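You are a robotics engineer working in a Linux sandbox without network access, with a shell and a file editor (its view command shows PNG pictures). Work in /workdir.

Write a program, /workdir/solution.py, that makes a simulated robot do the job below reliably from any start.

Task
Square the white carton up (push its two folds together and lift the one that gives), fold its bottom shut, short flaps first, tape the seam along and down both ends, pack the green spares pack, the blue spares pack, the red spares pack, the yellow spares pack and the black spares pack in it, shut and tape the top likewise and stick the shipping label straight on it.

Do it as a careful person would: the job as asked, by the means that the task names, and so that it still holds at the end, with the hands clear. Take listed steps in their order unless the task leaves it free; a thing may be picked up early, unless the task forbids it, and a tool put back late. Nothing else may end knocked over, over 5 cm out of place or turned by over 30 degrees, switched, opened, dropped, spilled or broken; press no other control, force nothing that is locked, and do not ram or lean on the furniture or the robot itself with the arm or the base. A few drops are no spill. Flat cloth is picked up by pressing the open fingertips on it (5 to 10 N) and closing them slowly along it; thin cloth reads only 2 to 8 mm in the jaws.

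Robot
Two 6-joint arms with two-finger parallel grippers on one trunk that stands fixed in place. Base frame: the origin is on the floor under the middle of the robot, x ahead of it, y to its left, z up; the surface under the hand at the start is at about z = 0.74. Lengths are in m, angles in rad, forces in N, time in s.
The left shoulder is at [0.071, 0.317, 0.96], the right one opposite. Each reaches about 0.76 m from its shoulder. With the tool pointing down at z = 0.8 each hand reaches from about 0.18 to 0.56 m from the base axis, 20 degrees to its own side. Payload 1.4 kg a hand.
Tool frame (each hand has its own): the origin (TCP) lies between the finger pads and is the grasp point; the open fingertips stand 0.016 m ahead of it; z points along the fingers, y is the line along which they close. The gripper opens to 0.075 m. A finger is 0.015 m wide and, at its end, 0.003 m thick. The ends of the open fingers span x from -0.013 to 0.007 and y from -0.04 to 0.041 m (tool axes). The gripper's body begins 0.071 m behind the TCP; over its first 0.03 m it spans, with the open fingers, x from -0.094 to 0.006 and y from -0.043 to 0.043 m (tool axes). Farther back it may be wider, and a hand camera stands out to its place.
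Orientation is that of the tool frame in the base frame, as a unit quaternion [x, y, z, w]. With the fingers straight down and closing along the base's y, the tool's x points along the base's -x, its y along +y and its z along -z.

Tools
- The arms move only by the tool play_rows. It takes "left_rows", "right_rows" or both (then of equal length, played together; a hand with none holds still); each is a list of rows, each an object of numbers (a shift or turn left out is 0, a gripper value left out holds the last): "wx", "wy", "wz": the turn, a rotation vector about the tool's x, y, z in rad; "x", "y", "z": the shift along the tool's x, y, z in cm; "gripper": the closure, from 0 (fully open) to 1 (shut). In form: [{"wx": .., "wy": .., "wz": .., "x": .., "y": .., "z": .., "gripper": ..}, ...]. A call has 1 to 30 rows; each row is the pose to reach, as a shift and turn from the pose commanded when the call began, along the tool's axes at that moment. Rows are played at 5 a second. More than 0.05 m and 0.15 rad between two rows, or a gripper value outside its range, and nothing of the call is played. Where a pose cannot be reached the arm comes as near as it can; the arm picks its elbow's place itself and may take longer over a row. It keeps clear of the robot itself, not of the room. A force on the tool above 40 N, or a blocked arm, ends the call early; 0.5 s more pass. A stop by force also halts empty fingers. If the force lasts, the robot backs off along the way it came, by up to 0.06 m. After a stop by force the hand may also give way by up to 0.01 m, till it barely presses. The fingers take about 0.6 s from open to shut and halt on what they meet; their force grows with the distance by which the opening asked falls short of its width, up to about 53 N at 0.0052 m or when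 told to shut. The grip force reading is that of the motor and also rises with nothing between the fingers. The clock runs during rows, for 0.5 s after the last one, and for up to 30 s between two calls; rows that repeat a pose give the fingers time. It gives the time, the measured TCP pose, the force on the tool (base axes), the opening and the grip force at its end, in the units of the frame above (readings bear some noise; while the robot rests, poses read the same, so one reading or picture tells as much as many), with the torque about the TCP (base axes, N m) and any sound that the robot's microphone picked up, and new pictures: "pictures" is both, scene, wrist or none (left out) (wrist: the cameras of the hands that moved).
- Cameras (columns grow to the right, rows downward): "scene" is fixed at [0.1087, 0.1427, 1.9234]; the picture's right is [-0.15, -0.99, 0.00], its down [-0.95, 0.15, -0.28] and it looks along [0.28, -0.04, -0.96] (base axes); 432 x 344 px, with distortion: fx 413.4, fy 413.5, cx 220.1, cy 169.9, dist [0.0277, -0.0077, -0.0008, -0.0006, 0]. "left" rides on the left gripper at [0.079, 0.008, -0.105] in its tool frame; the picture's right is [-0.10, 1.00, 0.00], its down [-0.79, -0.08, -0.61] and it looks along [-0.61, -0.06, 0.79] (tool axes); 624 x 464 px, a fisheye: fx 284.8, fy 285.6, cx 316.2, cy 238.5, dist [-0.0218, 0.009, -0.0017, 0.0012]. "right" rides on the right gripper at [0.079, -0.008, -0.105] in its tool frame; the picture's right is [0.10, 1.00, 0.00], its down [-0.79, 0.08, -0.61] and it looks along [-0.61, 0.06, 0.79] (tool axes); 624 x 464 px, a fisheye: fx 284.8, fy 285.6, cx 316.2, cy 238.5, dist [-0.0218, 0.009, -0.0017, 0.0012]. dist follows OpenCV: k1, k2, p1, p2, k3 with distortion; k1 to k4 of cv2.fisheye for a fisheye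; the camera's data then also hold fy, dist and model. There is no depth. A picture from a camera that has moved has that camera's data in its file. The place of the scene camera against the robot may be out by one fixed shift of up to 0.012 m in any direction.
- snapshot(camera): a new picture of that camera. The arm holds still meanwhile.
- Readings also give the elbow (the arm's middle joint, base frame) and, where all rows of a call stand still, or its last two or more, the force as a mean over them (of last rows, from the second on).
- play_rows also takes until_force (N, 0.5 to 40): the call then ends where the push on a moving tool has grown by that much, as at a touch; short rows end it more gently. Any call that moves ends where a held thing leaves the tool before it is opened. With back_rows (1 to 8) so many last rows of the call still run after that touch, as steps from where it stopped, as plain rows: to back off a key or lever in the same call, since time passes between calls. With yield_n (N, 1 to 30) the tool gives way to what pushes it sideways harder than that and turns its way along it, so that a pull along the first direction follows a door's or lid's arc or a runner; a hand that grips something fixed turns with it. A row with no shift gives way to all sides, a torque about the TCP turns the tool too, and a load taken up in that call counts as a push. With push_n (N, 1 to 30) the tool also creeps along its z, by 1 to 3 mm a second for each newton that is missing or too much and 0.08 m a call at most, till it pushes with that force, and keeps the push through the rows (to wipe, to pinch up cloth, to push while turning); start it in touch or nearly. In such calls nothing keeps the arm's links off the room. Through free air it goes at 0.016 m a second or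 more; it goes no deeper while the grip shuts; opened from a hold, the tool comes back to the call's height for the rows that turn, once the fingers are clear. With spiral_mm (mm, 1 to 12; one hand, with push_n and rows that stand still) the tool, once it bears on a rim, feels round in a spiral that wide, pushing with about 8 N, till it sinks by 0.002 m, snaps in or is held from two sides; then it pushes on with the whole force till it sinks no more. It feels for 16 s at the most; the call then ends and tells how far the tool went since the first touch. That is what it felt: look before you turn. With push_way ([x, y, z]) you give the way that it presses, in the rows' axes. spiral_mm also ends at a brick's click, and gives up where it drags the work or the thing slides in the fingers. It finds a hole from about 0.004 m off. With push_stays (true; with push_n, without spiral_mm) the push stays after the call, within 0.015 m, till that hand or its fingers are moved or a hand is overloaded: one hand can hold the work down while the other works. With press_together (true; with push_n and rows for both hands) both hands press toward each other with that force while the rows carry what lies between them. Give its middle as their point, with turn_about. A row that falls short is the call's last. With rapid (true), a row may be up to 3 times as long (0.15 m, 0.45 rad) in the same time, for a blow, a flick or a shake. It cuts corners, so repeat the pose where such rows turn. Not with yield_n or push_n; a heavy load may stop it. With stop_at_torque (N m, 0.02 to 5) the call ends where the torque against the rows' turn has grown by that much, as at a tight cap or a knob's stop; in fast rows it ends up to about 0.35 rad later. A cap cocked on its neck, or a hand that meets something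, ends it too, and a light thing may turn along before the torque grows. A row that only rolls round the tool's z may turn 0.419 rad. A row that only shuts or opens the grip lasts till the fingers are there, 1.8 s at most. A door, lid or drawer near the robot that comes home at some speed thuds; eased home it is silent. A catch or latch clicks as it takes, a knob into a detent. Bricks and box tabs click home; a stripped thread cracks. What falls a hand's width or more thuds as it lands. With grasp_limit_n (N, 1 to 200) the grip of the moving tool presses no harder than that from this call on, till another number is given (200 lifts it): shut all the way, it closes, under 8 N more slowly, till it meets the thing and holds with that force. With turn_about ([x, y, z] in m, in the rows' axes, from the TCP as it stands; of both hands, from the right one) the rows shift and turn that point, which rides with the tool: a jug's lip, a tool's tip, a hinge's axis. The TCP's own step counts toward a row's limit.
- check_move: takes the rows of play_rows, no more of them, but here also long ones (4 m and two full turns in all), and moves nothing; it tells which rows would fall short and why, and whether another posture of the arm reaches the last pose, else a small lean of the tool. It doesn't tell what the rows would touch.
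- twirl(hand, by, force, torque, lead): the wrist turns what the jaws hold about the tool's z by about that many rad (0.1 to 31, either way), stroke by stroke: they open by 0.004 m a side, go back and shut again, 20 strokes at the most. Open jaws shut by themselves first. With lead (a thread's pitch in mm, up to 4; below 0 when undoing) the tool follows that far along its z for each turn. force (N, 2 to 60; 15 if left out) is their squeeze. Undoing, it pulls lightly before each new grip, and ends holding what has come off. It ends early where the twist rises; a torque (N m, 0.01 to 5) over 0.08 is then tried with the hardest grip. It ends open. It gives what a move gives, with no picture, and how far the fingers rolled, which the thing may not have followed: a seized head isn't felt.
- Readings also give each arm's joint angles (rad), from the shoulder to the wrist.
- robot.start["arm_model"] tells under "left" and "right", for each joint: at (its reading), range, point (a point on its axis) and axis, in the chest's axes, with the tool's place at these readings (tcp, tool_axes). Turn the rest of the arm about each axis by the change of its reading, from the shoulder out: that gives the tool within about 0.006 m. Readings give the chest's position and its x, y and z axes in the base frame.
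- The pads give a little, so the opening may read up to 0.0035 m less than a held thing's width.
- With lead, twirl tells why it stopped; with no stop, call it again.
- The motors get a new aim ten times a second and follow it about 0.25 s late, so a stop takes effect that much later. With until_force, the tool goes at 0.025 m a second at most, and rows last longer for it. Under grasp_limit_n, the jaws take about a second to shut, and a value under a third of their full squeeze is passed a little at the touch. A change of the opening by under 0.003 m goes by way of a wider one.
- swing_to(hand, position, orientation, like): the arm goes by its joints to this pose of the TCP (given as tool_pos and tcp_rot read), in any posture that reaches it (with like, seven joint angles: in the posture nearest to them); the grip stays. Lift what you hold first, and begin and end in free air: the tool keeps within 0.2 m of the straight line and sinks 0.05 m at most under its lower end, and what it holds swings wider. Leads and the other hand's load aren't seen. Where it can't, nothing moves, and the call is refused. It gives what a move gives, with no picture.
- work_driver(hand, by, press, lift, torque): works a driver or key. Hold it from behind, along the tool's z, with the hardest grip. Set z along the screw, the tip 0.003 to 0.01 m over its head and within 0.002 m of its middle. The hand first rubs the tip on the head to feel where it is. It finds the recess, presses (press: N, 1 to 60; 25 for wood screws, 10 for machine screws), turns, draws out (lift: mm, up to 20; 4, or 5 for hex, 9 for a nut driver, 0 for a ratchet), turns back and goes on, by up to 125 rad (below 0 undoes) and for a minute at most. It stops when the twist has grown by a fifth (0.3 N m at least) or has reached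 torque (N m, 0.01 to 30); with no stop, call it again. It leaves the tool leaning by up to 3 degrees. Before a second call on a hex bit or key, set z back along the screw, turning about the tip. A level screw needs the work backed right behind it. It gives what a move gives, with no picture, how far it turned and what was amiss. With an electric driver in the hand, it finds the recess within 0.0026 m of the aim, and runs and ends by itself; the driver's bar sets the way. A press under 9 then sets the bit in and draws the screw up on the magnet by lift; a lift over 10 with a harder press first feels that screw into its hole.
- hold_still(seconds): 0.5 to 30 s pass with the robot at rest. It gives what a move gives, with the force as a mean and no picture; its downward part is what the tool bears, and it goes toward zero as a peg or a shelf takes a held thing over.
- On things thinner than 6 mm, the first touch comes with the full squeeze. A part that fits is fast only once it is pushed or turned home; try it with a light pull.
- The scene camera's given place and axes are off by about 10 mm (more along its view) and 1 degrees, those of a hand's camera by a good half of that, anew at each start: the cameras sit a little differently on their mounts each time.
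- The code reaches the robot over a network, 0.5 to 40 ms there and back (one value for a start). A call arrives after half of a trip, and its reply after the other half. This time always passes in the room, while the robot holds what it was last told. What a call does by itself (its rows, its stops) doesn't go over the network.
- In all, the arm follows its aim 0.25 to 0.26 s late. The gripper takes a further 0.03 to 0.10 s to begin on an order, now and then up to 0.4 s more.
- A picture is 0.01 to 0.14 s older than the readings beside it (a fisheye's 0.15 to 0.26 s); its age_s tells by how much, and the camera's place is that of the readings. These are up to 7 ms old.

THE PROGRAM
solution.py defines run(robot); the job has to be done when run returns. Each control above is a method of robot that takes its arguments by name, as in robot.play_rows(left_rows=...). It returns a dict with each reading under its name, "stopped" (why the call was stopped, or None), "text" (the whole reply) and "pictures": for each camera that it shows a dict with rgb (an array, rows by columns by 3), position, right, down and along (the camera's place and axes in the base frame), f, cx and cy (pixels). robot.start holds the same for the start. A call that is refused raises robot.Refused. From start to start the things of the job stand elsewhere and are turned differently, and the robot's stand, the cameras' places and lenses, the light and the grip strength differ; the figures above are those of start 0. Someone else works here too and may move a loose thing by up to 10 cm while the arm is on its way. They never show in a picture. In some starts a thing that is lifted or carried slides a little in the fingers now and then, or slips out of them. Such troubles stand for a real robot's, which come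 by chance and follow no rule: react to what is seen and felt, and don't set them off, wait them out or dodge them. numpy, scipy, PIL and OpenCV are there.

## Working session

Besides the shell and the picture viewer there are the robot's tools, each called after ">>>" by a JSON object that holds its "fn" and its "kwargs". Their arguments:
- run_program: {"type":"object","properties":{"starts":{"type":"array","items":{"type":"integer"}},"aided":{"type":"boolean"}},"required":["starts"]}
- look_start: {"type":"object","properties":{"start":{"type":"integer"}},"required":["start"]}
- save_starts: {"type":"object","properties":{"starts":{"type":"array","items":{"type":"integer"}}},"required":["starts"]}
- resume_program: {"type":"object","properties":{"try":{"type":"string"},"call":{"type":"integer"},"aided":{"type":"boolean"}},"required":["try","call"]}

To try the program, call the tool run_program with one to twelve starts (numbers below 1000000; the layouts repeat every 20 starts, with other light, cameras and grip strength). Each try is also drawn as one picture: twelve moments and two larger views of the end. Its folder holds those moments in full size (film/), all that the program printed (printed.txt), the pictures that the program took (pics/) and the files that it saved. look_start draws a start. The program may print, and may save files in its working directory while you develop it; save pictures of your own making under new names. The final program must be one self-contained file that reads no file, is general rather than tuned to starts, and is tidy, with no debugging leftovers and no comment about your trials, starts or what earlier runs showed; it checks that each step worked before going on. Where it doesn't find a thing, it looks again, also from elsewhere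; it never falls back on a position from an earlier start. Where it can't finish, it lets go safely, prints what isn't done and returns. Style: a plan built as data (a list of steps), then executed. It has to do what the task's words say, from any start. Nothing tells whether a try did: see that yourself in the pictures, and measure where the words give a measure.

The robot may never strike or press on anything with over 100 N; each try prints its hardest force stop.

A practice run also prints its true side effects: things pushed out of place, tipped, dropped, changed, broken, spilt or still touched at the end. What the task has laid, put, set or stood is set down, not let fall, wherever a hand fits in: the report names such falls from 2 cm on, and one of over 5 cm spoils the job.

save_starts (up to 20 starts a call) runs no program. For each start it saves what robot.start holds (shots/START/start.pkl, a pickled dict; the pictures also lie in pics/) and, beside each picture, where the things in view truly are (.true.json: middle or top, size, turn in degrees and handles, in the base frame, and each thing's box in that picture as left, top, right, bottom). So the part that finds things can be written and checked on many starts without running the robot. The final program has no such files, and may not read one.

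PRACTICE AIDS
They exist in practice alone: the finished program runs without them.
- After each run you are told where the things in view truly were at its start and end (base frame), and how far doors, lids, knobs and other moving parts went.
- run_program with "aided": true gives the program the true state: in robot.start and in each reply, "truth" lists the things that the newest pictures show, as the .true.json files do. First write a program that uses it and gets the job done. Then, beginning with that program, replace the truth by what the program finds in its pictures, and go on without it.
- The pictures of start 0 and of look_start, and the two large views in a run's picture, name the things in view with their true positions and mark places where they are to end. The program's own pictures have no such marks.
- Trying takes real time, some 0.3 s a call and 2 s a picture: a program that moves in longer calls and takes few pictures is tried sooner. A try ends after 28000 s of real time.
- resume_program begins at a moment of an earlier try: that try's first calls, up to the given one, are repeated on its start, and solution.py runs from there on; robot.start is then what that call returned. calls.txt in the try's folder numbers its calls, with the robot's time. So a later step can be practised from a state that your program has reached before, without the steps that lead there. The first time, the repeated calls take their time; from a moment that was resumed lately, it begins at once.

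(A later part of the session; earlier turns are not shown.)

```bash
cd /workdir; cat src/h_poses.py; cat src/j_job.py
```

```text
from f_plan import *

CARRY_GRASPS = [Frame([0.03, 0, ROLL[2]], ry(-rad(tilt)) @ DOWN) for tilt in (0, 15, 30)]
TAPING_GRASP = Frame([0.045, 0, ROLL[2]], rz(np.pi) @ DOWN)
GUN_IN_HAND = np.c_[TAPING_GRASP.local(make_gun().balls()[:, :3]), make_gun().balls()[:, 3]]
FAR_TILTS = (0, 15, 30, 45)
SPRING, CREASE_TIME = 0.61, 10
TURN_FROM, TURN_TO, SLIDING = np.array([(113, 53), (203, 53), (165, 14)])
FLOOR = 0.009
BERTHS = {"green": (0.035, 0.035, 0, 12), "blue": (0.035, -0.06, 0, 12), "red": (-0.024, -0.053, 0, 0),
          "yellow": (-0.024, 0.023, 0, 0), "black": (-0.024, 0.008, PACKS["yellow"][2], 0)}
LABEL_SPOT, LABEL_PINCH, LABEL_TILT = -0.042, -0.041, 27

# The way of the fingertips that hold the label: along it and over it, from where they are when it lies flat.
LABEL_PEEL = [(-0.016, 0.005), (-0.046, 0.015), (-0.056, 0.05), (-0.04, 0.13)]
LABEL_LAY = [(0.021, 0.12), (0.021, 0.075), (0.016, 0.05), (0.006, 0.025), (0, 0.006)]
DANGLING_LABEL = np.array([[x, y, z] for x, z in ((0.03, -0.02), (0.055, -0.045), (0.07, -0.07)) for y in (-0.025, 0.025)])

# The roller's way: along the seam, height over the top, the gun's lean, push along the seam, push down.
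TAPE_START = [(-0.17, -0.056, 10, 0, 0)]
TAPE_STICK = [(-0.14, -0.056, 15, 0, 0), (-0.136, -0.056, 15, 4.5, 0)]
TAPE_UP = [(-0.136, -0.015, 15, 4, 0), (-0.136, 0.002, 15, 1.5, 0), (-0.128, 0.018, 15, 0, 0), (-0.112, 0.018, 15, 0, 0),
           (-0.112, 0.014, 15, 0, 7), (-0.06, 0.014, 15, 0, 7), (0, 0.014, 25, 0, 6), (0.03, 0.014, 32, 0, 6)]
TAPE_ON = [(0.06, 0.014, 0, 1, 7), (0.085, 0.014, -62, 1.5, 6)]
TAPE_DOWN = [(0.112, 0.014, -62, 2.5, 6), (0.114, 0.022, -60, 0, 0), (0.142, 0.018, -56, 0, 0), (0.146, -0.014, -54, 0, 0),
             (0.136, -0.014, -54, -5.5, 0), (0.136, -0.02, -54, -5.5, 2), (0.136, -0.058, -54, -5.5, 2)]
TAPE_EASE = [(0.143, -0.058, -54, 0, 0)]
TAPE_CUT = [(0.16, -0.058, -30, 0, 0), (0.24, -0.04, -22, 0, 0)]


def aimed(frame, spot, R, point=TIP, push=(0, 0, 0), grip=None):
    return Goal(frame(spot), frame.R @ R, point, frame.R @ push, grip)


def inward(arm, pitch, lean, camera):
    """Tool axes: the fingers pitched forward from straight up, then leaned toward the other arm, the camera inside (1) or outside (-1)."""
    way, across = ry(rad(pitch))[:, 2], -Y * arm.side
    c, s = np.cos(rad(lean)), np.sin(rad(lean))
    return axes(way * c + across * s, camera * (across * c - way * s))


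def outward(arm, spot, tilt, lean=0, roll=0):
    """Tool axes: the fingers down, tilted away from the shoulder, leaned sideways and rolled."""
    x, y, _ = spot - arm_base(arm.hand)
    return rz(np.arctan2(y, x)) @ ry(-rad(tilt)) @ rx(rad(lean)) @ DOWN @ rz(rad(roll))


def holding(frame, grasp, up=0.0, grip=None):
    return Goal(frame(grasp.p) + UP * up, frame.R @ grasp.R, grip=grip)


def pack_grasps(colour, tilts=(0, 8, -8, 15, -15, 22, -22)):
    """Grasps by a pack's top, the more central and upright ones first."""
    length, _, height = PACKS[colour]
    ways = sorted(product((0, 0.2, -0.2, 0.36, -0.36), tilts, (0, np.pi)), key=lambda way: abs(way[0]) + abs(way[1]) / 60)
    return [Frame([share * length, 0, height - 0.003], rz(turn) @ ry(rad(tilt)) @ DOWN) for share, tilt, turn in ways]


def stowing(carton, colour, grasp):
    """From over the open flaps down to a pack's berth, where those by the far wall lean a little toward the robot."""
    x, y, z, lean = BERTHS[colour]
    low = FLOOR + z + PACKS[colour][1] / 2 * np.sin(rad(lean))
    return [holding(carton.frame.then([x, y, height], ry(-rad(angle)) @ rz(-np.pi / 2)), grasp)
            for height, angle in ((0.22, 14), (0.13, lean), (0.07, lean), (low, lean))]


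def backing(frame, slant, out=0.0, up=0.0, slew=0, **more):
    """The lower edge of the left fingertips against the fold that stays on the table."""
    return aimed(frame, [0, 0.124 + out, up], rz(rad(slew)) @ rx(-rad(np.interp(slant, [40, 95], [35, 48]))) @ DOWN, TIP + Y * 0.003, **more)


def lifted_fold(slant):
    return np.array([0, -0.12 - 0.17 * np.cos(rad(slant)), 0.004 + 0.17 * np.sin(rad(slant))])


def prying(frame, slant, out=0.0, up=0.0, slew=0, **more):
    """The back of a right finger against the fold that gives; upright at first, so that it bears on the upper layer."""
    tilt = np.interp(slant, [8, 65], [0, 20])
    return aimed(frame, lifted_fold(slant) + [0, -out, up], rz(-rad(slew)) @ rx(rad(tilt)) @ DOWN, [0, 0.0045, 0.009 - tilt / 5000], **more)


def bending(frame, slant, out=0.0, up=0.0, slew=0, **more):
    """The right fingers, a little apart, round the lifted fold."""
    return aimed(frame, lifted_fold(slant) + [0, -out, up], rz(-rad(slew)) @ rx(rad(min(45, 88 - slant / 2))) @ DOWN, [0, -0.002, 0.008], **more)


def clamping(arm, middle, slope, out=0.0, force=0.0, grip=None):
    """Spread fingertips against the middle of an end wall; for lifting they lean far enough for their pads to bear."""
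    return aimed(middle, Y * arm.side * (HALF_LENGTH + 0.005 + out), inward(arm, *slope, 1), push=-Y * arm.side * force, grip=grip)


def hoisting(arm, carton, up=0.0, **more):
    """The fingers either side of the hand's own short flap, which stands up."""
    return aimed(carton.top.then(Y * arm.side * HALF_LENGTH, carton.skew), UP * (0.064 + up), ry(rad(143)), (0, 0, 0), **more)


def on_flap(name, angle, radius, off=0.0):
    """A point on the outside of an upper flap that is bent in by an angle, and that side's normal, in the axes of the top."""
    way, c, s = FLAP_WAYS[name], np.cos(rad(angle)), np.sin(rad(angle))
    normal = way * c + UP * s
    return way * [HALF_WIDTH, HALF_LENGTH, 0] + UP * SHORT_HINGE * abs(way[1]) + (UP * c - way * s) * radius + normal * off, normal


def folding(arm, top, angle, off=0.0, force=0.0, grip=None):
    """Shut fingertips on the hand's own short flap."""
    spot, normal = on_flap(arm.hand, angle, 0.06, 0.004 + off)
    R = inward(arm, np.interp(angle, [0, 70], [150, 175]), np.interp(angle, [0, 120], [52, 32]), -1)
    return aimed(top, spot, R, push=-normal * force, grip=grip)


def sinking(top, up=0.0, force=0.0, grip=None):
    """Open fingers on the edges of both short flaps, between the near flap and the sweep of the far one."""
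    return aimed(top, [-0.04, 0, SHORT_HINGE - 0.018 + up], ry(rad(161)), push=-UP * force, grip=grip)


def pinching(arm, top, flap, style, angle, out=0.0, off=0.0, **more):
    """The left fingers round the end of a long flap."""
    along, lean, camera = style
    R = inward(arm, 180 - FLAP_WAYS[flap][0] * angle, lean, camera)
    return aimed(top, on_flap(flap, angle, 0.064, off)[0] + Y * (along + out), R, (0, 0, 0), **more)


def creasing(arm, top, flap, angle, off=0.0, force=0.0, grip=None):
    """The shut right fingertips on a long flap."""
    return aimed(top, on_flap(flap, angle, 0.064, SKIN + off)[0] - Y * 0.07, inward(arm, 165, 18, -1), push=-UP * force, grip=grip)


def straddling(arm, top, up=0.0, force=0.0, out=0.0, grip=None):
    """The open left fingers on both long flaps, either side of the seam."""
    return aimed(top, [0, 0.085 + out, SKIN + up], inward(arm, np.interp(up, [0.02, 0.07], [180, 168]), 22, -1), push=-UP * force, grip=grip)


def dabbing(arm, spot, style, up=0.0, force=0.0, grip=None):
    """Shut fingertips on a level face."""
    return Goal(spot + UP * up, outward(arm, spot, *style), TIP, -UP * force, grip)


def taping(top, way, grasp=TAPING_GRASP):
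    R = TAPING_GRASP.R.T @ grasp.R
    return [aimed(top, [0, y, z], axes(X, rx(rad(lean)) @ -UP) @ R, grasp.local(ROLLER), [0, along, -down]) for y, z, lean, along, down in way]


def label_place(top):
    return top.then([LABEL_SPOT, 0, SKIN], rz(np.pi / 2))


def offered_label(feeder):
    return feeder.frame.then(UP * FEEDER_TOP)


def label_holding(frame, way, tilt, slew, camera, gap=0.0):
    """The right fingertips, this far apart, with the lower one under the near end of a label that lies in this frame."""
    R = ry(rad(tilt)) @ rz(rad(slew)) @ axes(X, -Y * camera)
    return [aimed(frame, [LABEL_PINCH + along, 0, up], R, TIP + Y * camera * gap / 2, grip=closure_for(gap)) for along, up in way]


def label_pinching(frame, tilt, *hold):
    """In under the label's free end, up to it, and shut on it."""
    depth = 0.006 + 0.016 * np.tan(rad(tilt))
    gaps = np.linspace((depth + 0.012) / np.cos(rad(tilt)), 0, 6)
    return (label_holding(frame, [(-0.036, -depth), (0, -depth)], tilt, *hold, gaps[0])
            + [label_holding(frame, [(0, 0)], tilt, *hold, gap)[0] for gap in gaps])
from g_eyes import *
from i_layout import *

HOVER, LIFT = 0.075, 0.035


class Job:
    """What the steps work with: the arms, the eyes, what is known of the table, and picking and placing."""

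    def __init__(self, robot):
        self.rig, self.things = Rig(robot), {}
        self.left, self.right = self.arms = self.rig.arms
        self.planner = Planner(self.rig, self.things)
        self.eyes, self.layout = Eyes(self.planner), Layout(self.planner)
        self.held, self.first_views, self.gun_home = {}, [], None
        self.retrying = False

    @property
    def carton(self):
        return self.things["carton"]

    def move(self, goals, **pace):
        self.rig.move(goals, **pace)

    def go(self, goals, **scene):
        self.planner.go(goals, **scene)

    def rest(self, *arms):
        goals = {arm: at_rest(arm) for arm in arms if not np.allclose(arm.goal.p, at_rest(arm).p)}
        if goals:
            self.go(goals)

    def reached(self, within, *arms):
        return all(np.linalg.norm(arm.where(arm.goal.point) - arm.goal.spot) < within for arm in arms)

    def check_reached(self, what, within, *arms):
        if not self.reached(within, *arms):
            raise Trouble(what)

    def check_down(self, what, within, arm):
        if (arm.where(arm.goal.point) - arm.goal.spot)[2] > within:
            raise Trouble(what)

    def check_grip(self, arm, name, width):
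        if abs(arm.width + 0.001 - width) > 0.005:
            raise Trouble(f"the {name} is not in the {arm.hand} hand")

    def usable(self, arm, name, frame, grasps, room=0.008, **more):
        """The grasps in which the hand can take or leave a thing at a place, with any more things about."""
        thing = self.things[name]
        others = {other: self.things[other] for other in self.things if other != name}
        gap = self.planner.gauge(arm, [name], {**others, **more}, (), width=min(thing.width + 0.024, JAWS))
        return (grasp for grasp in grasps if self.planner.rate(arm, [holding(frame, grasp, up) for up in (0, HOVER)], gap, room) > room)

    def take(self, arm, name, grasp):
        thing = self.things[name]
        self.go({arm: holding(thing.frame, grasp, HOVER, closure_for(thing.width + 0.024))})
        self.eyes.confirm(arm, name)
        self.move({arm: [holding(thing.frame, grasp, up) for up in (LIFT, 0)]}, speed=0.08)
        self.rig.grip(1, arm)
        self.check_grip(arm, name, thing.width)
        self.held[arm] = name, self.things.pop(name), grasp
        balls = thing.balls()
        arm.load, arm.burden = (thing.weight, grasp.local(thing.centre)), np.c_[grasp.local(balls[:, :3]), balls[:, 3]]
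        self.move({arm: holding(thing.frame, grasp, LIFT)}, speed=0.08)
        self.check_grip(arm, name, thing.width)

    def part_with(self, arm, frame):
        name, thing, _ = self.held.pop(arm)
        self.things[name], thing.frame = thing, frame
        arm.load, arm.burden = None, NOTHING

    def put(self, arm, frame=None):
        """Set down what the hand holds, at a place or where it was taken."""
        _, thing, grasp = self.held[arm]
        frame = frame or thing.frame
        self.go({arm: holding(frame, grasp, LIFT)}, speed=0.16)
        self.move({arm: holding(frame, grasp)}, speed=0.05)
        self.part_with(arm, frame)
        self.rig.grip(closure_for(thing.width + 0.024), arm)
        self.move({arm: holding(frame, grasp, HOVER)}, speed=0.1)

    def carry(self, arm, name, places, grasps):
        """Carry a thing to the first of these places that can be reached with it; tells whether there is one."""
        grasps = list(self.usable(arm, name, self.things[name].frame, grasps))
        for frame in places if grasps else ():
            for grasp in self.usable(arm, name, frame, grasps):
                self.rest(self.rig.other(arm))
                self.take(arm, name, grasp)
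                self.put(arm, frame)
                return True
        return False

    def let_go(self):
        """Back off whatever the hands touch, set down what they hold and go to rest."""
        for arm in self.arms:
            if arm in self.held and abs(arm.width - self.held[arm][1].width) > 0.006:
                grasp, (p, R) = self.held[arm][2], arm.pose()
                fallen = Frame(p, R @ grasp.R.T).then(-grasp.p)
                self.part_with(arm, standing(*fallen.p[:2], fallen.yaw))
            if arm not in self.held:
                arm.burden = NOTHING
            if arm not in self.held and self.planner.gauge(arm)(arm.q) < 0.01:
                self.move({arm: Goal(*arm.pose(), grip=closure_for(arm.width + 0.008))}, rest=2)
                ways = [UP * 0.04 * up - arm.goal.R[:, 2] * 0.04 * back + Y * 0.04 * arm.side * out for up, back, out in product((1, 0), repeat=3)]
                way, = self.planner.best(arm, zip(ways), lambda way: [arm.goal.but(way)])[1]
                self.move({arm: arm.goal.but(way)}, speed=0.05)
        for arm in list(self.held):
            self.rest(self.rig.other(arm))
            self.put(arm)
        self.rest(*self.arms)
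```

```bash
cd /workdir; cat src/a_base.py src/b_rig.py src/e_world.py
```

```text
import re
from contextlib import suppress
from copy import deepcopy
from itertools import chain, product

import numpy as np
import cv2
from scipy.spatial.transform import Rotation as Rot

X, Y, UP = np.eye(3)
TABLE = 0.74
SIDE = {"left": 1.0, "right": -1.0}
UPPER, FORE, FORE_BEND, WRIST, HAND, CRANK = 0.264, 0.2522, 0.2401, 0.074, 0.1663, 0.044
Q_LOW = np.array([-2.5, -1.53, 0.27, -1.53, -1.53, -2.05])
Q_HIGH = np.array([2.5, 2.05, 3.05, 1.53, 1.53, 2.05])
rad = np.radians


def unit(v):
    v = np.asarray(v, float)
    return v / np.linalg.norm(v)


def rx(a):
    c, s = np.cos(a), np.sin(a)
    return np.array([[1, 0, 0], [0, c, -s], [0, s, c]])


def ry(a):
    c, s = np.cos(a), np.sin(a)
    return np.array([[c, 0, s], [0, 1, 0], [-s, 0, c]])


def rz(a):
    c, s = np.cos(a), np.sin(a)
    return np.array([[c, -s, 0], [s, c, 0], [0, 0, 1]])


def turned(v):
    return cv2.Rodrigues(np.asarray(v, float))[0]


def rotvec(R):
    return Rot.from_matrix(R).as_rotvec()


def wrap(a, period=2 * np.pi):
    return (a + period / 2) % period - period / 2


def axes(z, x=None, y=None):
    """Tool axes from the way the fingers point and a rough x or y."""
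    z = unit(z)
    if x is None:
        x = np.cross(y, z)
    x = unit(np.asarray(x, float) - z * np.dot(x, z))
    return np.c_[x, np.cross(z, x), z]


def arm_base(hand):
    return np.array([0.06, 0.3 * SIDE[hand], 0.96])


def arm_points(hand, q):
    """Shoulder, elbow, two wrist points and TCP, and the tool's axes."""
    turn = rz(q[0])
    shoulder = arm_base(hand) + turn[:, 0] * 0.02
    elbow = shoulder + turn @ ry(q[1])[:, 2] * UPPER
    wrist = elbow + turn @ ry(q[1] + q[2] - FORE_BEND)[:, 2] * FORE
    R = turn @ ry(q[1] + q[2] + q[3])
    knuckle = wrist + R[:, 2] * WRIST
    R = R @ rx(q[4]) @ rz(q[5])
    return np.array([shoulder, elbow, wrist, knuckle, knuckle + R @ [CRANK, 0, HAND]]), R


def joints_for(hand, p, R):
    """Joint angles for a tool pose, and a measure of the reach to spare (below 0: too far)."""
    w = p - R @ [CRANK, 0, HAND] - arm_base(hand)
    yaw = np.arctan2(w[1], w[0])
    M = rz(-yaw) @ R
    pitch = np.arctan2(M[0, 2], M[2, 2]) % (2 * np.pi)
    if pitch > 1.75 * np.pi:
        pitch -= 2 * np.pi
    lean = -np.arcsin(np.clip(M[1, 2], -1, 1))
    roll = np.arctan2(M[1, 0], M[1, 1])
    r = np.hypot(w[0], w[1]) - 0.02 - WRIST * np.sin(pitch)
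    h = w[2] - WRIST * np.cos(pitch)
    c = (r * r + h * h - UPPER ** 2 - FORE ** 2) / (2 * UPPER * FORE)
    bend = np.arccos(np.clip(c, -1, 1))
    lift = np.arctan2(r, h) - np.arctan2(FORE * np.sin(bend), UPPER + FORE * np.cos(bend))
    q = np.array([yaw, lift, bend + FORE_BEND, pitch - lift - bend - FORE_BEND, lean, roll])
    return q, 1.5 * (1 - c)


def joint_torques(hand, q, point, force):
    """What a force at a point of the tool (tool axes) amounts to at the joints."""
    P, R = arm_points(hand, q)
    across = rz(q[0])[:, 1]
    lines = [UP, across, across, across, R @ rz(-q[5])[:, 0], R[:, 2]]
    moments = np.cross(P[4] + R @ point - [arm_base(hand), P[0], P[1], P[2], P[3], P[3]], force)
    return np.einsum("ij,ij->i", lines, moments)


DOWN = axes(-UP, [-1, 0, 0])
TIP = np.array([0.0, 0.0, 0.016])
from a_base import *

STIFFNESS = np.array([250.0, 250.0, 250.0, 12.0, 12.0, 10.0])
STICTION = rad([0.08, 0.2, 0.2, 0.45, 0.55, 0.45])
NOTHING = np.zeros((0, 4))
JAWS = 0.075


def opening(closure):
    return JAWS * (1 - closure)


def closure_for(width):
    return float(np.clip(1 - width / JAWS, 0, 1))


class Trouble(Exception):
    """A step did not come out as it should."""


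class Goal:
    """A tool pose, given by where a point of the tool is to be, with the push it gives there and the closure."""

    def __init__(self, spot, R, point=(0, 0, 0), push=(0, 0, 0), grip=None):
        self.spot, self.R, self.grip = np.array(spot, float), R, grip
        self.point, self.push = np.array(point, float), np.array(push, float)
        self.p = self.spot - R @ self.point

    def but(self, shift=(0, 0, 0), **changes):
        return Goal(**{"spot": self.spot + shift, "R": self.R, "point": self.point, "push": self.push, **changes})

    def toward(self, other, share):
        mix = lambda a, b: a + share * (b - a)
        return Goal(mix(self.p + self.R @ other.point, other.spot), self.R @ turned(share * rotvec(self.R.T @ other.R)),
                    other.point, mix(self.push, other.push), other.grip)


class Arm:
    """One arm: how its readings are off, what it carries and what it was last told."""

    def __init__(self, hand, reply):
        self.hand, self.side = hand, SIDE[hand]
        self.errors = np.zeros(15)
        self.load, self.burden = None, NOTHING
        self.drag = np.zeros(6)
        self.read(reply)
        self.told = None
        self.aim = self.q
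        self.goal = Goal(*self.pose())
        camera, (p, R) = reply["pictures"][hand], self.reading
        self.eye = R.T @ (camera["position"] - p), R.T @ axes(camera["along"], camera["right"])

    def read(self, reply):
        self.reading = np.array(reply[self.hand + "_tool_pos"]), Rot.from_quat(reply[self.hand + "_tcp_rot"]).as_matrix()
        self.q = joints_for(self.hand, *self.reading)[0]
        self.width = reply[self.hand + "_gripper_width"]

    def pose(self, q=None, errors=None):
        """Where the tool truly is at these motor angles."""
        errors = self.errors if errors is None else errors
        P, R = arm_points(self.hand, (self.q if q is None else q) + errors[:6])
        return P[4] + errors[6:9], R

    def camera(self, q, errors=None):
        errors = self.errors if errors is None else errors
        p, R = self.pose(q, errors)
        return p + R @ (self.eye[0] + errors[9:12]), R @ self.eye[1] @ turned(errors[12:])

    def where(self, point=TIP):
        p, R = self.pose()
        return p + R @ point

    def motors(self, goal):
        """Motor angles for a goal, and their least margin to a limit."""
        q, spare = joints_for(self.hand, goal.p - self.errors[6:9], goal.R)
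        q = q - self.errors[:6]
        return q, min(np.min(q - Q_LOW), np.min(Q_HIGH - q), spare)

    def margin(self, goal):
        return self.motors(goal)[1]

    def order(self, goal):
        """The pose to ask for, so that the soft joints come to rest at the goal."""
        q, margin = self.motors(goal)
        if margin < -0.06:
            raise Trouble(f"the {self.hand} hand does not reach {goal.spot.round(3)}")
        torque = joint_torques(self.hand, q + self.errors[:6], goal.point, goal.push)
        if self.load:
            torque = torque + joint_torques(self.hand, q + self.errors[:6], self.load[1], UP * self.load[0])
        self.drag = np.clip(self.drag + 3 * (q - self.aim), -STICTION, STICTION)
        self.aim = q
        P, R = arm_points(self.hand, np.clip(q + torque / STIFFNESS + self.drag, Q_LOW - 0.01, Q_HIGH + 0.01))
        return P[4], R


def subdivided(start, steps):
    """These steps (a pose for each arm), with more in between where one is too long for a row."""
    rows = []
    for before, now in zip([start] + steps, steps):
        n = int(1 + max(max(np.linalg.norm(now[arm].p - before[arm].p) / 0.049, np.linalg.norm(rotvec(before[arm].R.T @ now[arm].R)) / 0.147) for arm in now))
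        rows += [{arm: before[arm].toward(now[arm], (i + 1) / n) for arm in now} for i in range(n)]
    return rows


class Rig:
    """Both arms, moved by goals in the base frame."""

    def __init__(self, robot):
        self.robot, self.last, self.settled = robot, robot.start, True
        self.left, self.right = self.arms = [Arm(hand, robot.start) for hand in SIDE]

    def other(self, arm):
        return self.right if arm is self.left else self.left

    def note(self, reply):
        self.last, self.settled = reply, False
        for arm in self.arms:
            arm.read(reply)

    def regain(self, arm, *poses):
        """Rows start from the pose last commanded: where that is not known, command one of these outright, or else the present one."""
        arm.told = arm.reading
        for p, R in (*poses, (arm.reading[0] + UP * 0.002, arm.reading[1])):
            with suppress(self.robot.Refused):
                self.note(self.robot.swing_to(hand=arm.hand, position=p.tolist(), orientation=Rot.from_matrix(R).as_quat().tolist()))
                self.check_stop([arm])
                arm.told = p, R
                return

    def check_stop(self, arms):
        if self.last["stopped"]:
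            for arm in arms:
                arm.told, arm.aim, arm.goal = None, arm.q, Goal(*arm.pose())
            raise Trouble("the move was stopped: " + self.last["stopped"])

    def between(self, arm, a, b, share, by_joints):
        goal = a.toward(b, share)
        if by_joints and share < 1:
            qa, qb = arm.motors(a)[0], arm.motors(b)[0]
            p, R = arm.pose(qa + share * (qb - qa))
            goal = Goal(p + R @ goal.point, R, goal.point, goal.push, goal.grip)
        return goal

    def move(self, goals, speed=0.15, spin=0.65, by_joints=False, rest=0, **options):
        """Take each arm through its goals, all arms in step."""
        goals = {arm: [arm.goal] + (g if isinstance(g, list) else [g]) for arm, g in goals.items()}
        paths = {arm: [] for arm in goals}
        for k in range(1, max(map(len, goals.values()))):
            legs = {arm: (g[min(k - 1, len(g) - 1)], g[min(k, len(g) - 1)]) for arm, g in goals.items()}
            seconds = 0.2
            for arm, leg in legs.items():
                probe = [self.between(arm, *leg, share, by_joints) for share in np.linspace(0, 1, 7 if by_joints else 2)]
                for a, b in zip(probe, probe[1:]):
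                    seconds = max(seconds, (len(probe) - 1) * max(np.linalg.norm(b.p - a.p) / speed, np.linalg.norm(rotvec(a.R.T @ b.R)) / spin))
            n = int(np.ceil(5 * seconds - 1e-6))
            for arm, leg in legs.items():
                paths[arm] += [self.between(arm, *leg, (i + 1) / n, by_joints) for i in range(n)]
        self.play({arm: path + path[-1:] * rest for arm, path in paths.items()}, **options)

    def play(self, paths, **options):
        """Play goals as rows. Card that merely slides out from between the fingers does not end the move."""
        for arm in paths:
            if arm.told is None:
                self.regain(arm)
        steps = [{arm: Goal(*arm.order(goal), grip=goal.grip) for arm, goal in zip(paths, goals)} for goals in zip(*paths.values())]
        steps = subdivided({arm: Goal(*arm.told) for arm in paths}, steps)
        while steps:
            rows = {arm.hand + "_rows": [] for arm in paths}
            count = 0
            for step in steps[:30]:
                turns = {arm: rotvec(arm.told[1].T @ step[arm].R) for arm in paths}
                if max(map(np.linalg.norm, turns.values())) > 2.6:
                    break
                count += 1
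                for arm, goal in step.items():
                    values = [*(100 * arm.told[1].T @ (goal.p - arm.told[0])), *turns[arm]] + [goal.grip] * (goal.grip is not None)
                    rows[arm.hand + "_rows"].append(dict(zip(("x", "y", "z", "wx", "wy", "wz", "gripper"), map(float, values))))
            self.note(self.robot.play_rows(**rows, **options))
            slip = re.search(r"row (\d+) \((\w+) hand\): the held thing left", self.last["stopped"] or "")
            if slip and not getattr(self, slip[2]).load:
                count, astray = max(int(slip[1]), 1), list(paths)
            else:
                self.check_stop(paths)
                astray = [arm for arm in paths if f"{arm.hand} hand out of reach" in self.last["text"]]
            for arm, goal in steps[count - 1].items():
                arm.told = goal.p, goal.R
            for arm in astray:
                self.regain(arm, arm.told)
            steps = subdivided({arm: Goal(*arm.told) for arm in paths}, steps[count:])
        for arm, path in paths.items():
            arm.goal = path[-1].but()

    def wait(self, seconds):
        self.note(self.robot.hold_still(seconds=seconds))
        self.settled = True

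    def settle(self):
        if not self.settled:
            self.wait(0.5)

    def grip(self, closure, *arms, **options):
        self.play({arm: [arm.goal.but(grip=closure)] for arm in arms}, **options)
from b_body import *

HALF_WIDTH, HALF_LENGTH, HALF_DEPTH, FLAP, SKIN = 0.087, 0.122, 0.0505, 0.085, 0.002
HALF_TUBE = HALF_DEPTH + FLAP
SHORT_HINGE = -0.0035
LEFT_FOLD, RIGHT_FOLD = 0.1178, -0.286
PACKS = {"green": (0.09, 0.052, 0.04), "blue": (0.085, 0.05, 0.032), "red": (0.075, 0.045, 0.026),
         "yellow": (0.062, 0.04, 0.03), "black": (0.06, 0.036, 0.024)}
LABEL = (0.114, 0.076, 0.0)
FEEDER_TOP = 0.075
ROLL, ROLLER = np.array([0.13, 0.027, 0.029]), np.array([0.232, -0.03, 0.029])
TABLE_SIZE = np.array([0.7, 1.2])


def block(size, middle=(0, 0, 0)):
    """The eight corners of a box."""
    return (np.indices((2, 2, 2)).reshape(3, -1).T - 0.5) * size + middle


def resting(size, x=0.0, y=0.0):
    return block(size, (x, y, size[2] / 2))


def corners_of(box, margin=0.0):
    return Frame(box[:, 3], box[:, :3])(block(2 * (box[:, 4] + margin)))


def drum(middle, radius, heights, count=20):
    return np.array([middle + rz(a) @ [radius, 0, z] for a in np.arange(count) * 2 * np.pi / count for z in heights])


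def grid(xs, ys, z=0.0):
    return np.stack(np.broadcast_arrays(np.asarray(xs)[:, None], ys, z), -1)


def patch(half_x, half_y, x=0.0, y=0.0, rim=1.0):
    """Points that fill a rectangle, or a band this wide along the inside of its rim."""
    points = grid(*(np.linspace(-half, half, 1 + int(half / 0.001)) for half in (half_x, half_y))).reshape(-1, 3)
    return points[(np.abs(points[:, :2]) > [half_x - rim, half_y - rim]).any(1)] + [x, y, 0]


def ring(inner, outer, middle):
    points = patch(outer, outer)
    return points[np.abs(2 * np.linalg.norm(points, axis=1) - inner - outer) <= outer - inner] + middle * [1, 1, 0]


class Thing:
    """Something that stands on the table.

    solids are the corners of the boxes that it fills; outlines are (corners, look inside, look outside) of convex parts
    whose edges show in pictures; pattern is (look, height, points) for what shows from above, at one of its yaws (degrees).
    A thing that gets carried has a width in the jaws, and a weight that acts at its middle.
    """

    def __init__(self, solids, outlines=(), pattern=(), yaws=(), width=0.0, weight=0.0, frame=None):
        self.solids, self.outlines, self.pattern, self.yaws = solids, outlines, pattern, yaws
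        self.width, self.weight, self.frame = width, weight, frame

    @property
    def centre(self):
        return np.vstack(self.solids).mean(0)

    def boxes(self):
        return [self.frame.box(np.ptp(part, axis=0), (part.max(0) + part.min(0)) / 2) for part in self.solids]

    def balls(self):
        """Balls, in its own axes, that outline it."""
        balls = []
        for part in self.solids:
            radius = np.clip(np.ptp(part, axis=0).min() / 2, 0.002, 0.016)
            steps = [np.linspace(a + radius, b - radius, 1 + int((b - a) / 0.033)) for a, b in zip(part.min(0), part.max(0))]
            balls += [[*middle, radius] for middle in product(*steps)]
        return np.array(balls)

    def moved(self, frame):
        return Thing(self.solids, self.outlines, frame=frame)


def make_pack(colour):
    length, width, height = PACKS[colour]
    shape = resting(PACKS[colour])
    return Thing([shape], [(shape, "not table", "table")],
                 [(colour, height, patch(length / 2, width / 2, rim=0.005)), ("pale", height, patch(length / 2 - 0.008, width / 2 - 0.008)),
                  ("table", height / 2, patch(length / 2 + 0.025, width / 2 + 0.025, rim=0.012))], range(0, 180, 8), width, 0.7)


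def make_gun():
    """The tape gun lying on its side, x along the handle from the handle's middle."""
    handle = block((0.124, 0.023, 0.032), (0, 0, ROLL[2]))
    roll = [block(size, ROLL) for size in ((0.106, 0.06, 0.056), (0.06, 0.106, 0.056))]
    return Thing([handle, *roll, block((0.07, 0.036, 0.056), ROLLER + [-0.021, 0.004, 0])],
                 [(handle, "red", "not red"), (drum(ROLL, 0.053, (-0.024, 0.024)), "tape", "table")],
                 [("red", 0.045, patch(0.055, 0.008)), ("tape", 0.054, ring(0.039, 0.05, ROLL)), ("red", 0.055, ring(0, 0.033, ROLL))],
                 range(0, 360, 8), 0.023, 3.8)


def make_feeder():
    """The label feeder, x along the offered label from that label's middle and away from its free end."""
    label = block(LABEL, (0, 0, FEEDER_TOP))
    return Thing([resting((0.118, 0.12, FEEDER_TOP), 0.027), label], [(label, "card", "not card")],
                 [("pale", FEEDER_TOP, patch(0.055, 0.036, rim=0.006)), ("black", FEEDER_TOP, patch(0.008, 0.05, 0.07)),
                  ("black", FEEDER_TOP, np.r_[patch(0.04, 0.006, 0.02, 0.048), patch(0.04, 0.006, 0.02, -0.048)]),
                  ("pale", FEEDER_TOP, patch(0.008, 0.034, -0.046))], range(-72, 73, 6))


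def make_sheet():
    """The instruction sheet that leans back on its stand, from the middle of its foot."""
    steps = [resting((0.2 - 0.025 * k, 0.43, 0.045 * (k + 1)), 0.1 + 0.0125 * k) for k in range(6)]
    face = np.array([[0.15 * k, y, 0.003 + 0.255 * k] for y in (-0.21, 0.21) for k in (0, 1)])
    return Thing(steps, [(face, "card", "table")],
                 [("card", 0, patch(0.008, 0.2, 0.012)), ("table", 0, patch(0.008, 0.2, -0.012))]
                 + [("table", 0, patch(0.01, 0.02, 0, y)) for y in (-0.24, 0.24)], range(-21, 22, 3))


def make_table():
    """The table from its near right corner, with the wall that may stand at its right end."""
    return Thing([block((2.0, 0.2, 2.0), (0.3, -0.1, 0))], [],
                 [("table", 0, patch(0.012, 0.4, 0.014, 0.4)), ("not table", 0, patch(0.012, 0.4, -0.014, 0.4)),
                  ("table", 0, patch(0.25, 0.012, 0.25, 0.014)), ("not table", 0, patch(0.25, 0.012, 0.25, -0.014))], range(-4, 5, 2))


UNSEEN = Thing([resting((1.0, 2.0, 0.08), 0.6), resting((0.5, 2.0, 0.3), 0.8), block((2.0, 0.2, 2.0), (0.5, -0.57, 0))], frame=standing(0, 0, 0))
FLAP_WAYS = {"far": X, "near": -X, "left": Y, "right": -Y}
FLAT_SECTION = [(LEFT_FOLD, 0), (LEFT_FOLD, 0.0078), (-0.05, 0.0137), (RIGHT_FOLD, 0.0137), (RIGHT_FOLD, 0.006), (-0.12, 0)]
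SECTION = [(a * (HALF_WIDTH + notch), b * (HALF_LENGTH - notch)) for a, b, notch in product((1, -1), (1, -1), (SKIN, -SKIN))]


class Carton(Thing):
    """The carton; its frame lies on the table under its body's middle, y along its long side.

    Its stance is flat, tube (lying, both ends open), on flaps (bottom up), on side (bottom shut) or upright; slant is
    the angle between its walls; flaps holds the angles, in degrees, of the flaps that are uppermost.
    """

    def __init__(self, frame, stance="flat", slant=90, shut=0):
        self.frame, self.stance, self.slant = frame, stance, 2 if stance == "flat" else slant
        self.flaps = dict.fromkeys(FLAP_WAYS, shut) if stance in ("on flaps", "upright") else {}
        self.hollow = False

    def but(self, **changes):
        other = deepcopy(self)
        vars(other).update(changes)
        return other

    @property
    def solids(self):
        if self.stance == "flat":
            return [np.array([[x, y, z] for x in (-HALF_TUBE, HALF_TUBE) for y, z in FLAT_SECTION])]
        if self.stance in ("tube", "on side"):
            ends = -HALF_TUBE, HALF_TUBE if self.stance == "tube" else HALF_DEPTH + SKIN
            wall = rx(rad(90 - self.slant))[:, 2]
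            return [np.array([[x, y, 0] + wall * (z + HALF_WIDTH + SKIN) for x in ends for z, y in SECTION])]
        return [np.array([self.skew[:, 0] * x + [0, y, z] for x, y in SECTION for z in (0, self.top.p[2] - TABLE + SKIN)])]

    @property
    def skew(self):
        """How the end walls of the standing carton are turned out of square."""
        return rz(rad(self.slant - 90))

    @property
    def outlines(self):
        looks = ("card", "not card") if self.stance == "flat" else ("wall", "table")
        return [(np.vstack(self.solids + [self.frame.local(flap) for flap in self.raised()]), *looks)]

    @property
    def middle(self):
        return self.frame.then(UP * {"on flaps": HALF_TUBE + 0.0005, "upright": HALF_DEPTH + SKIN}.get(self.stance, HALF_WIDTH + SKIN))

    @property
    def top(self):
        """A frame between the hinges of the upper long flaps."""
        return self.middle.then(UP * HALF_DEPTH)

    def flap_boxes(self):
        boxes = []
        for name, angle in self.flaps.items():
            way = FLAP_WAYS[name]
            out, half = (HALF_WIDTH, HALF_LENGTH) if way[0] else (HALF_LENGTH, HALF_WIDTH)
            place, facing = (self.skew @ way * out, way) if way[0] else (way * out + UP * SHORT_HINGE, self.skew @ way)
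            hinge = self.top.then(place, axes(UP, facing) @ ry(-rad(angle)))
            boxes.append(hinge.box((2 * SKIN, 2 * half - 0.01, FLAP), UP * FLAP / 2))
        return boxes

    def raised(self):
        """The corners of the flaps that stand straight up."""
        return [corners_of(box) for box, angle in zip(self.flap_boxes(), self.flaps.values()) if angle == 0]

    def boxes(self):
        if not self.hollow:
            return super().boxes() + self.flap_boxes()
        height = self.top.p[2] - TABLE + FLAP
        return [self.frame.box(np.where(way, 0.02, [0.2, 0.27, height]), way * [HALF_WIDTH + 0.008, HALF_LENGTH + 0.008, 0] + UP * height / 2)
                for way in FLAP_WAYS.values()]


FLAT_MIDDLE = (LEFT_FOLD + RIGHT_FOLD) / 2
FLAT_PATTERN = [("card", 0.01, patch(0.133, 0.2, rim=0.04)), ("not card", 0.0, patch(0.16, 0.227, rim=0.022))]
```

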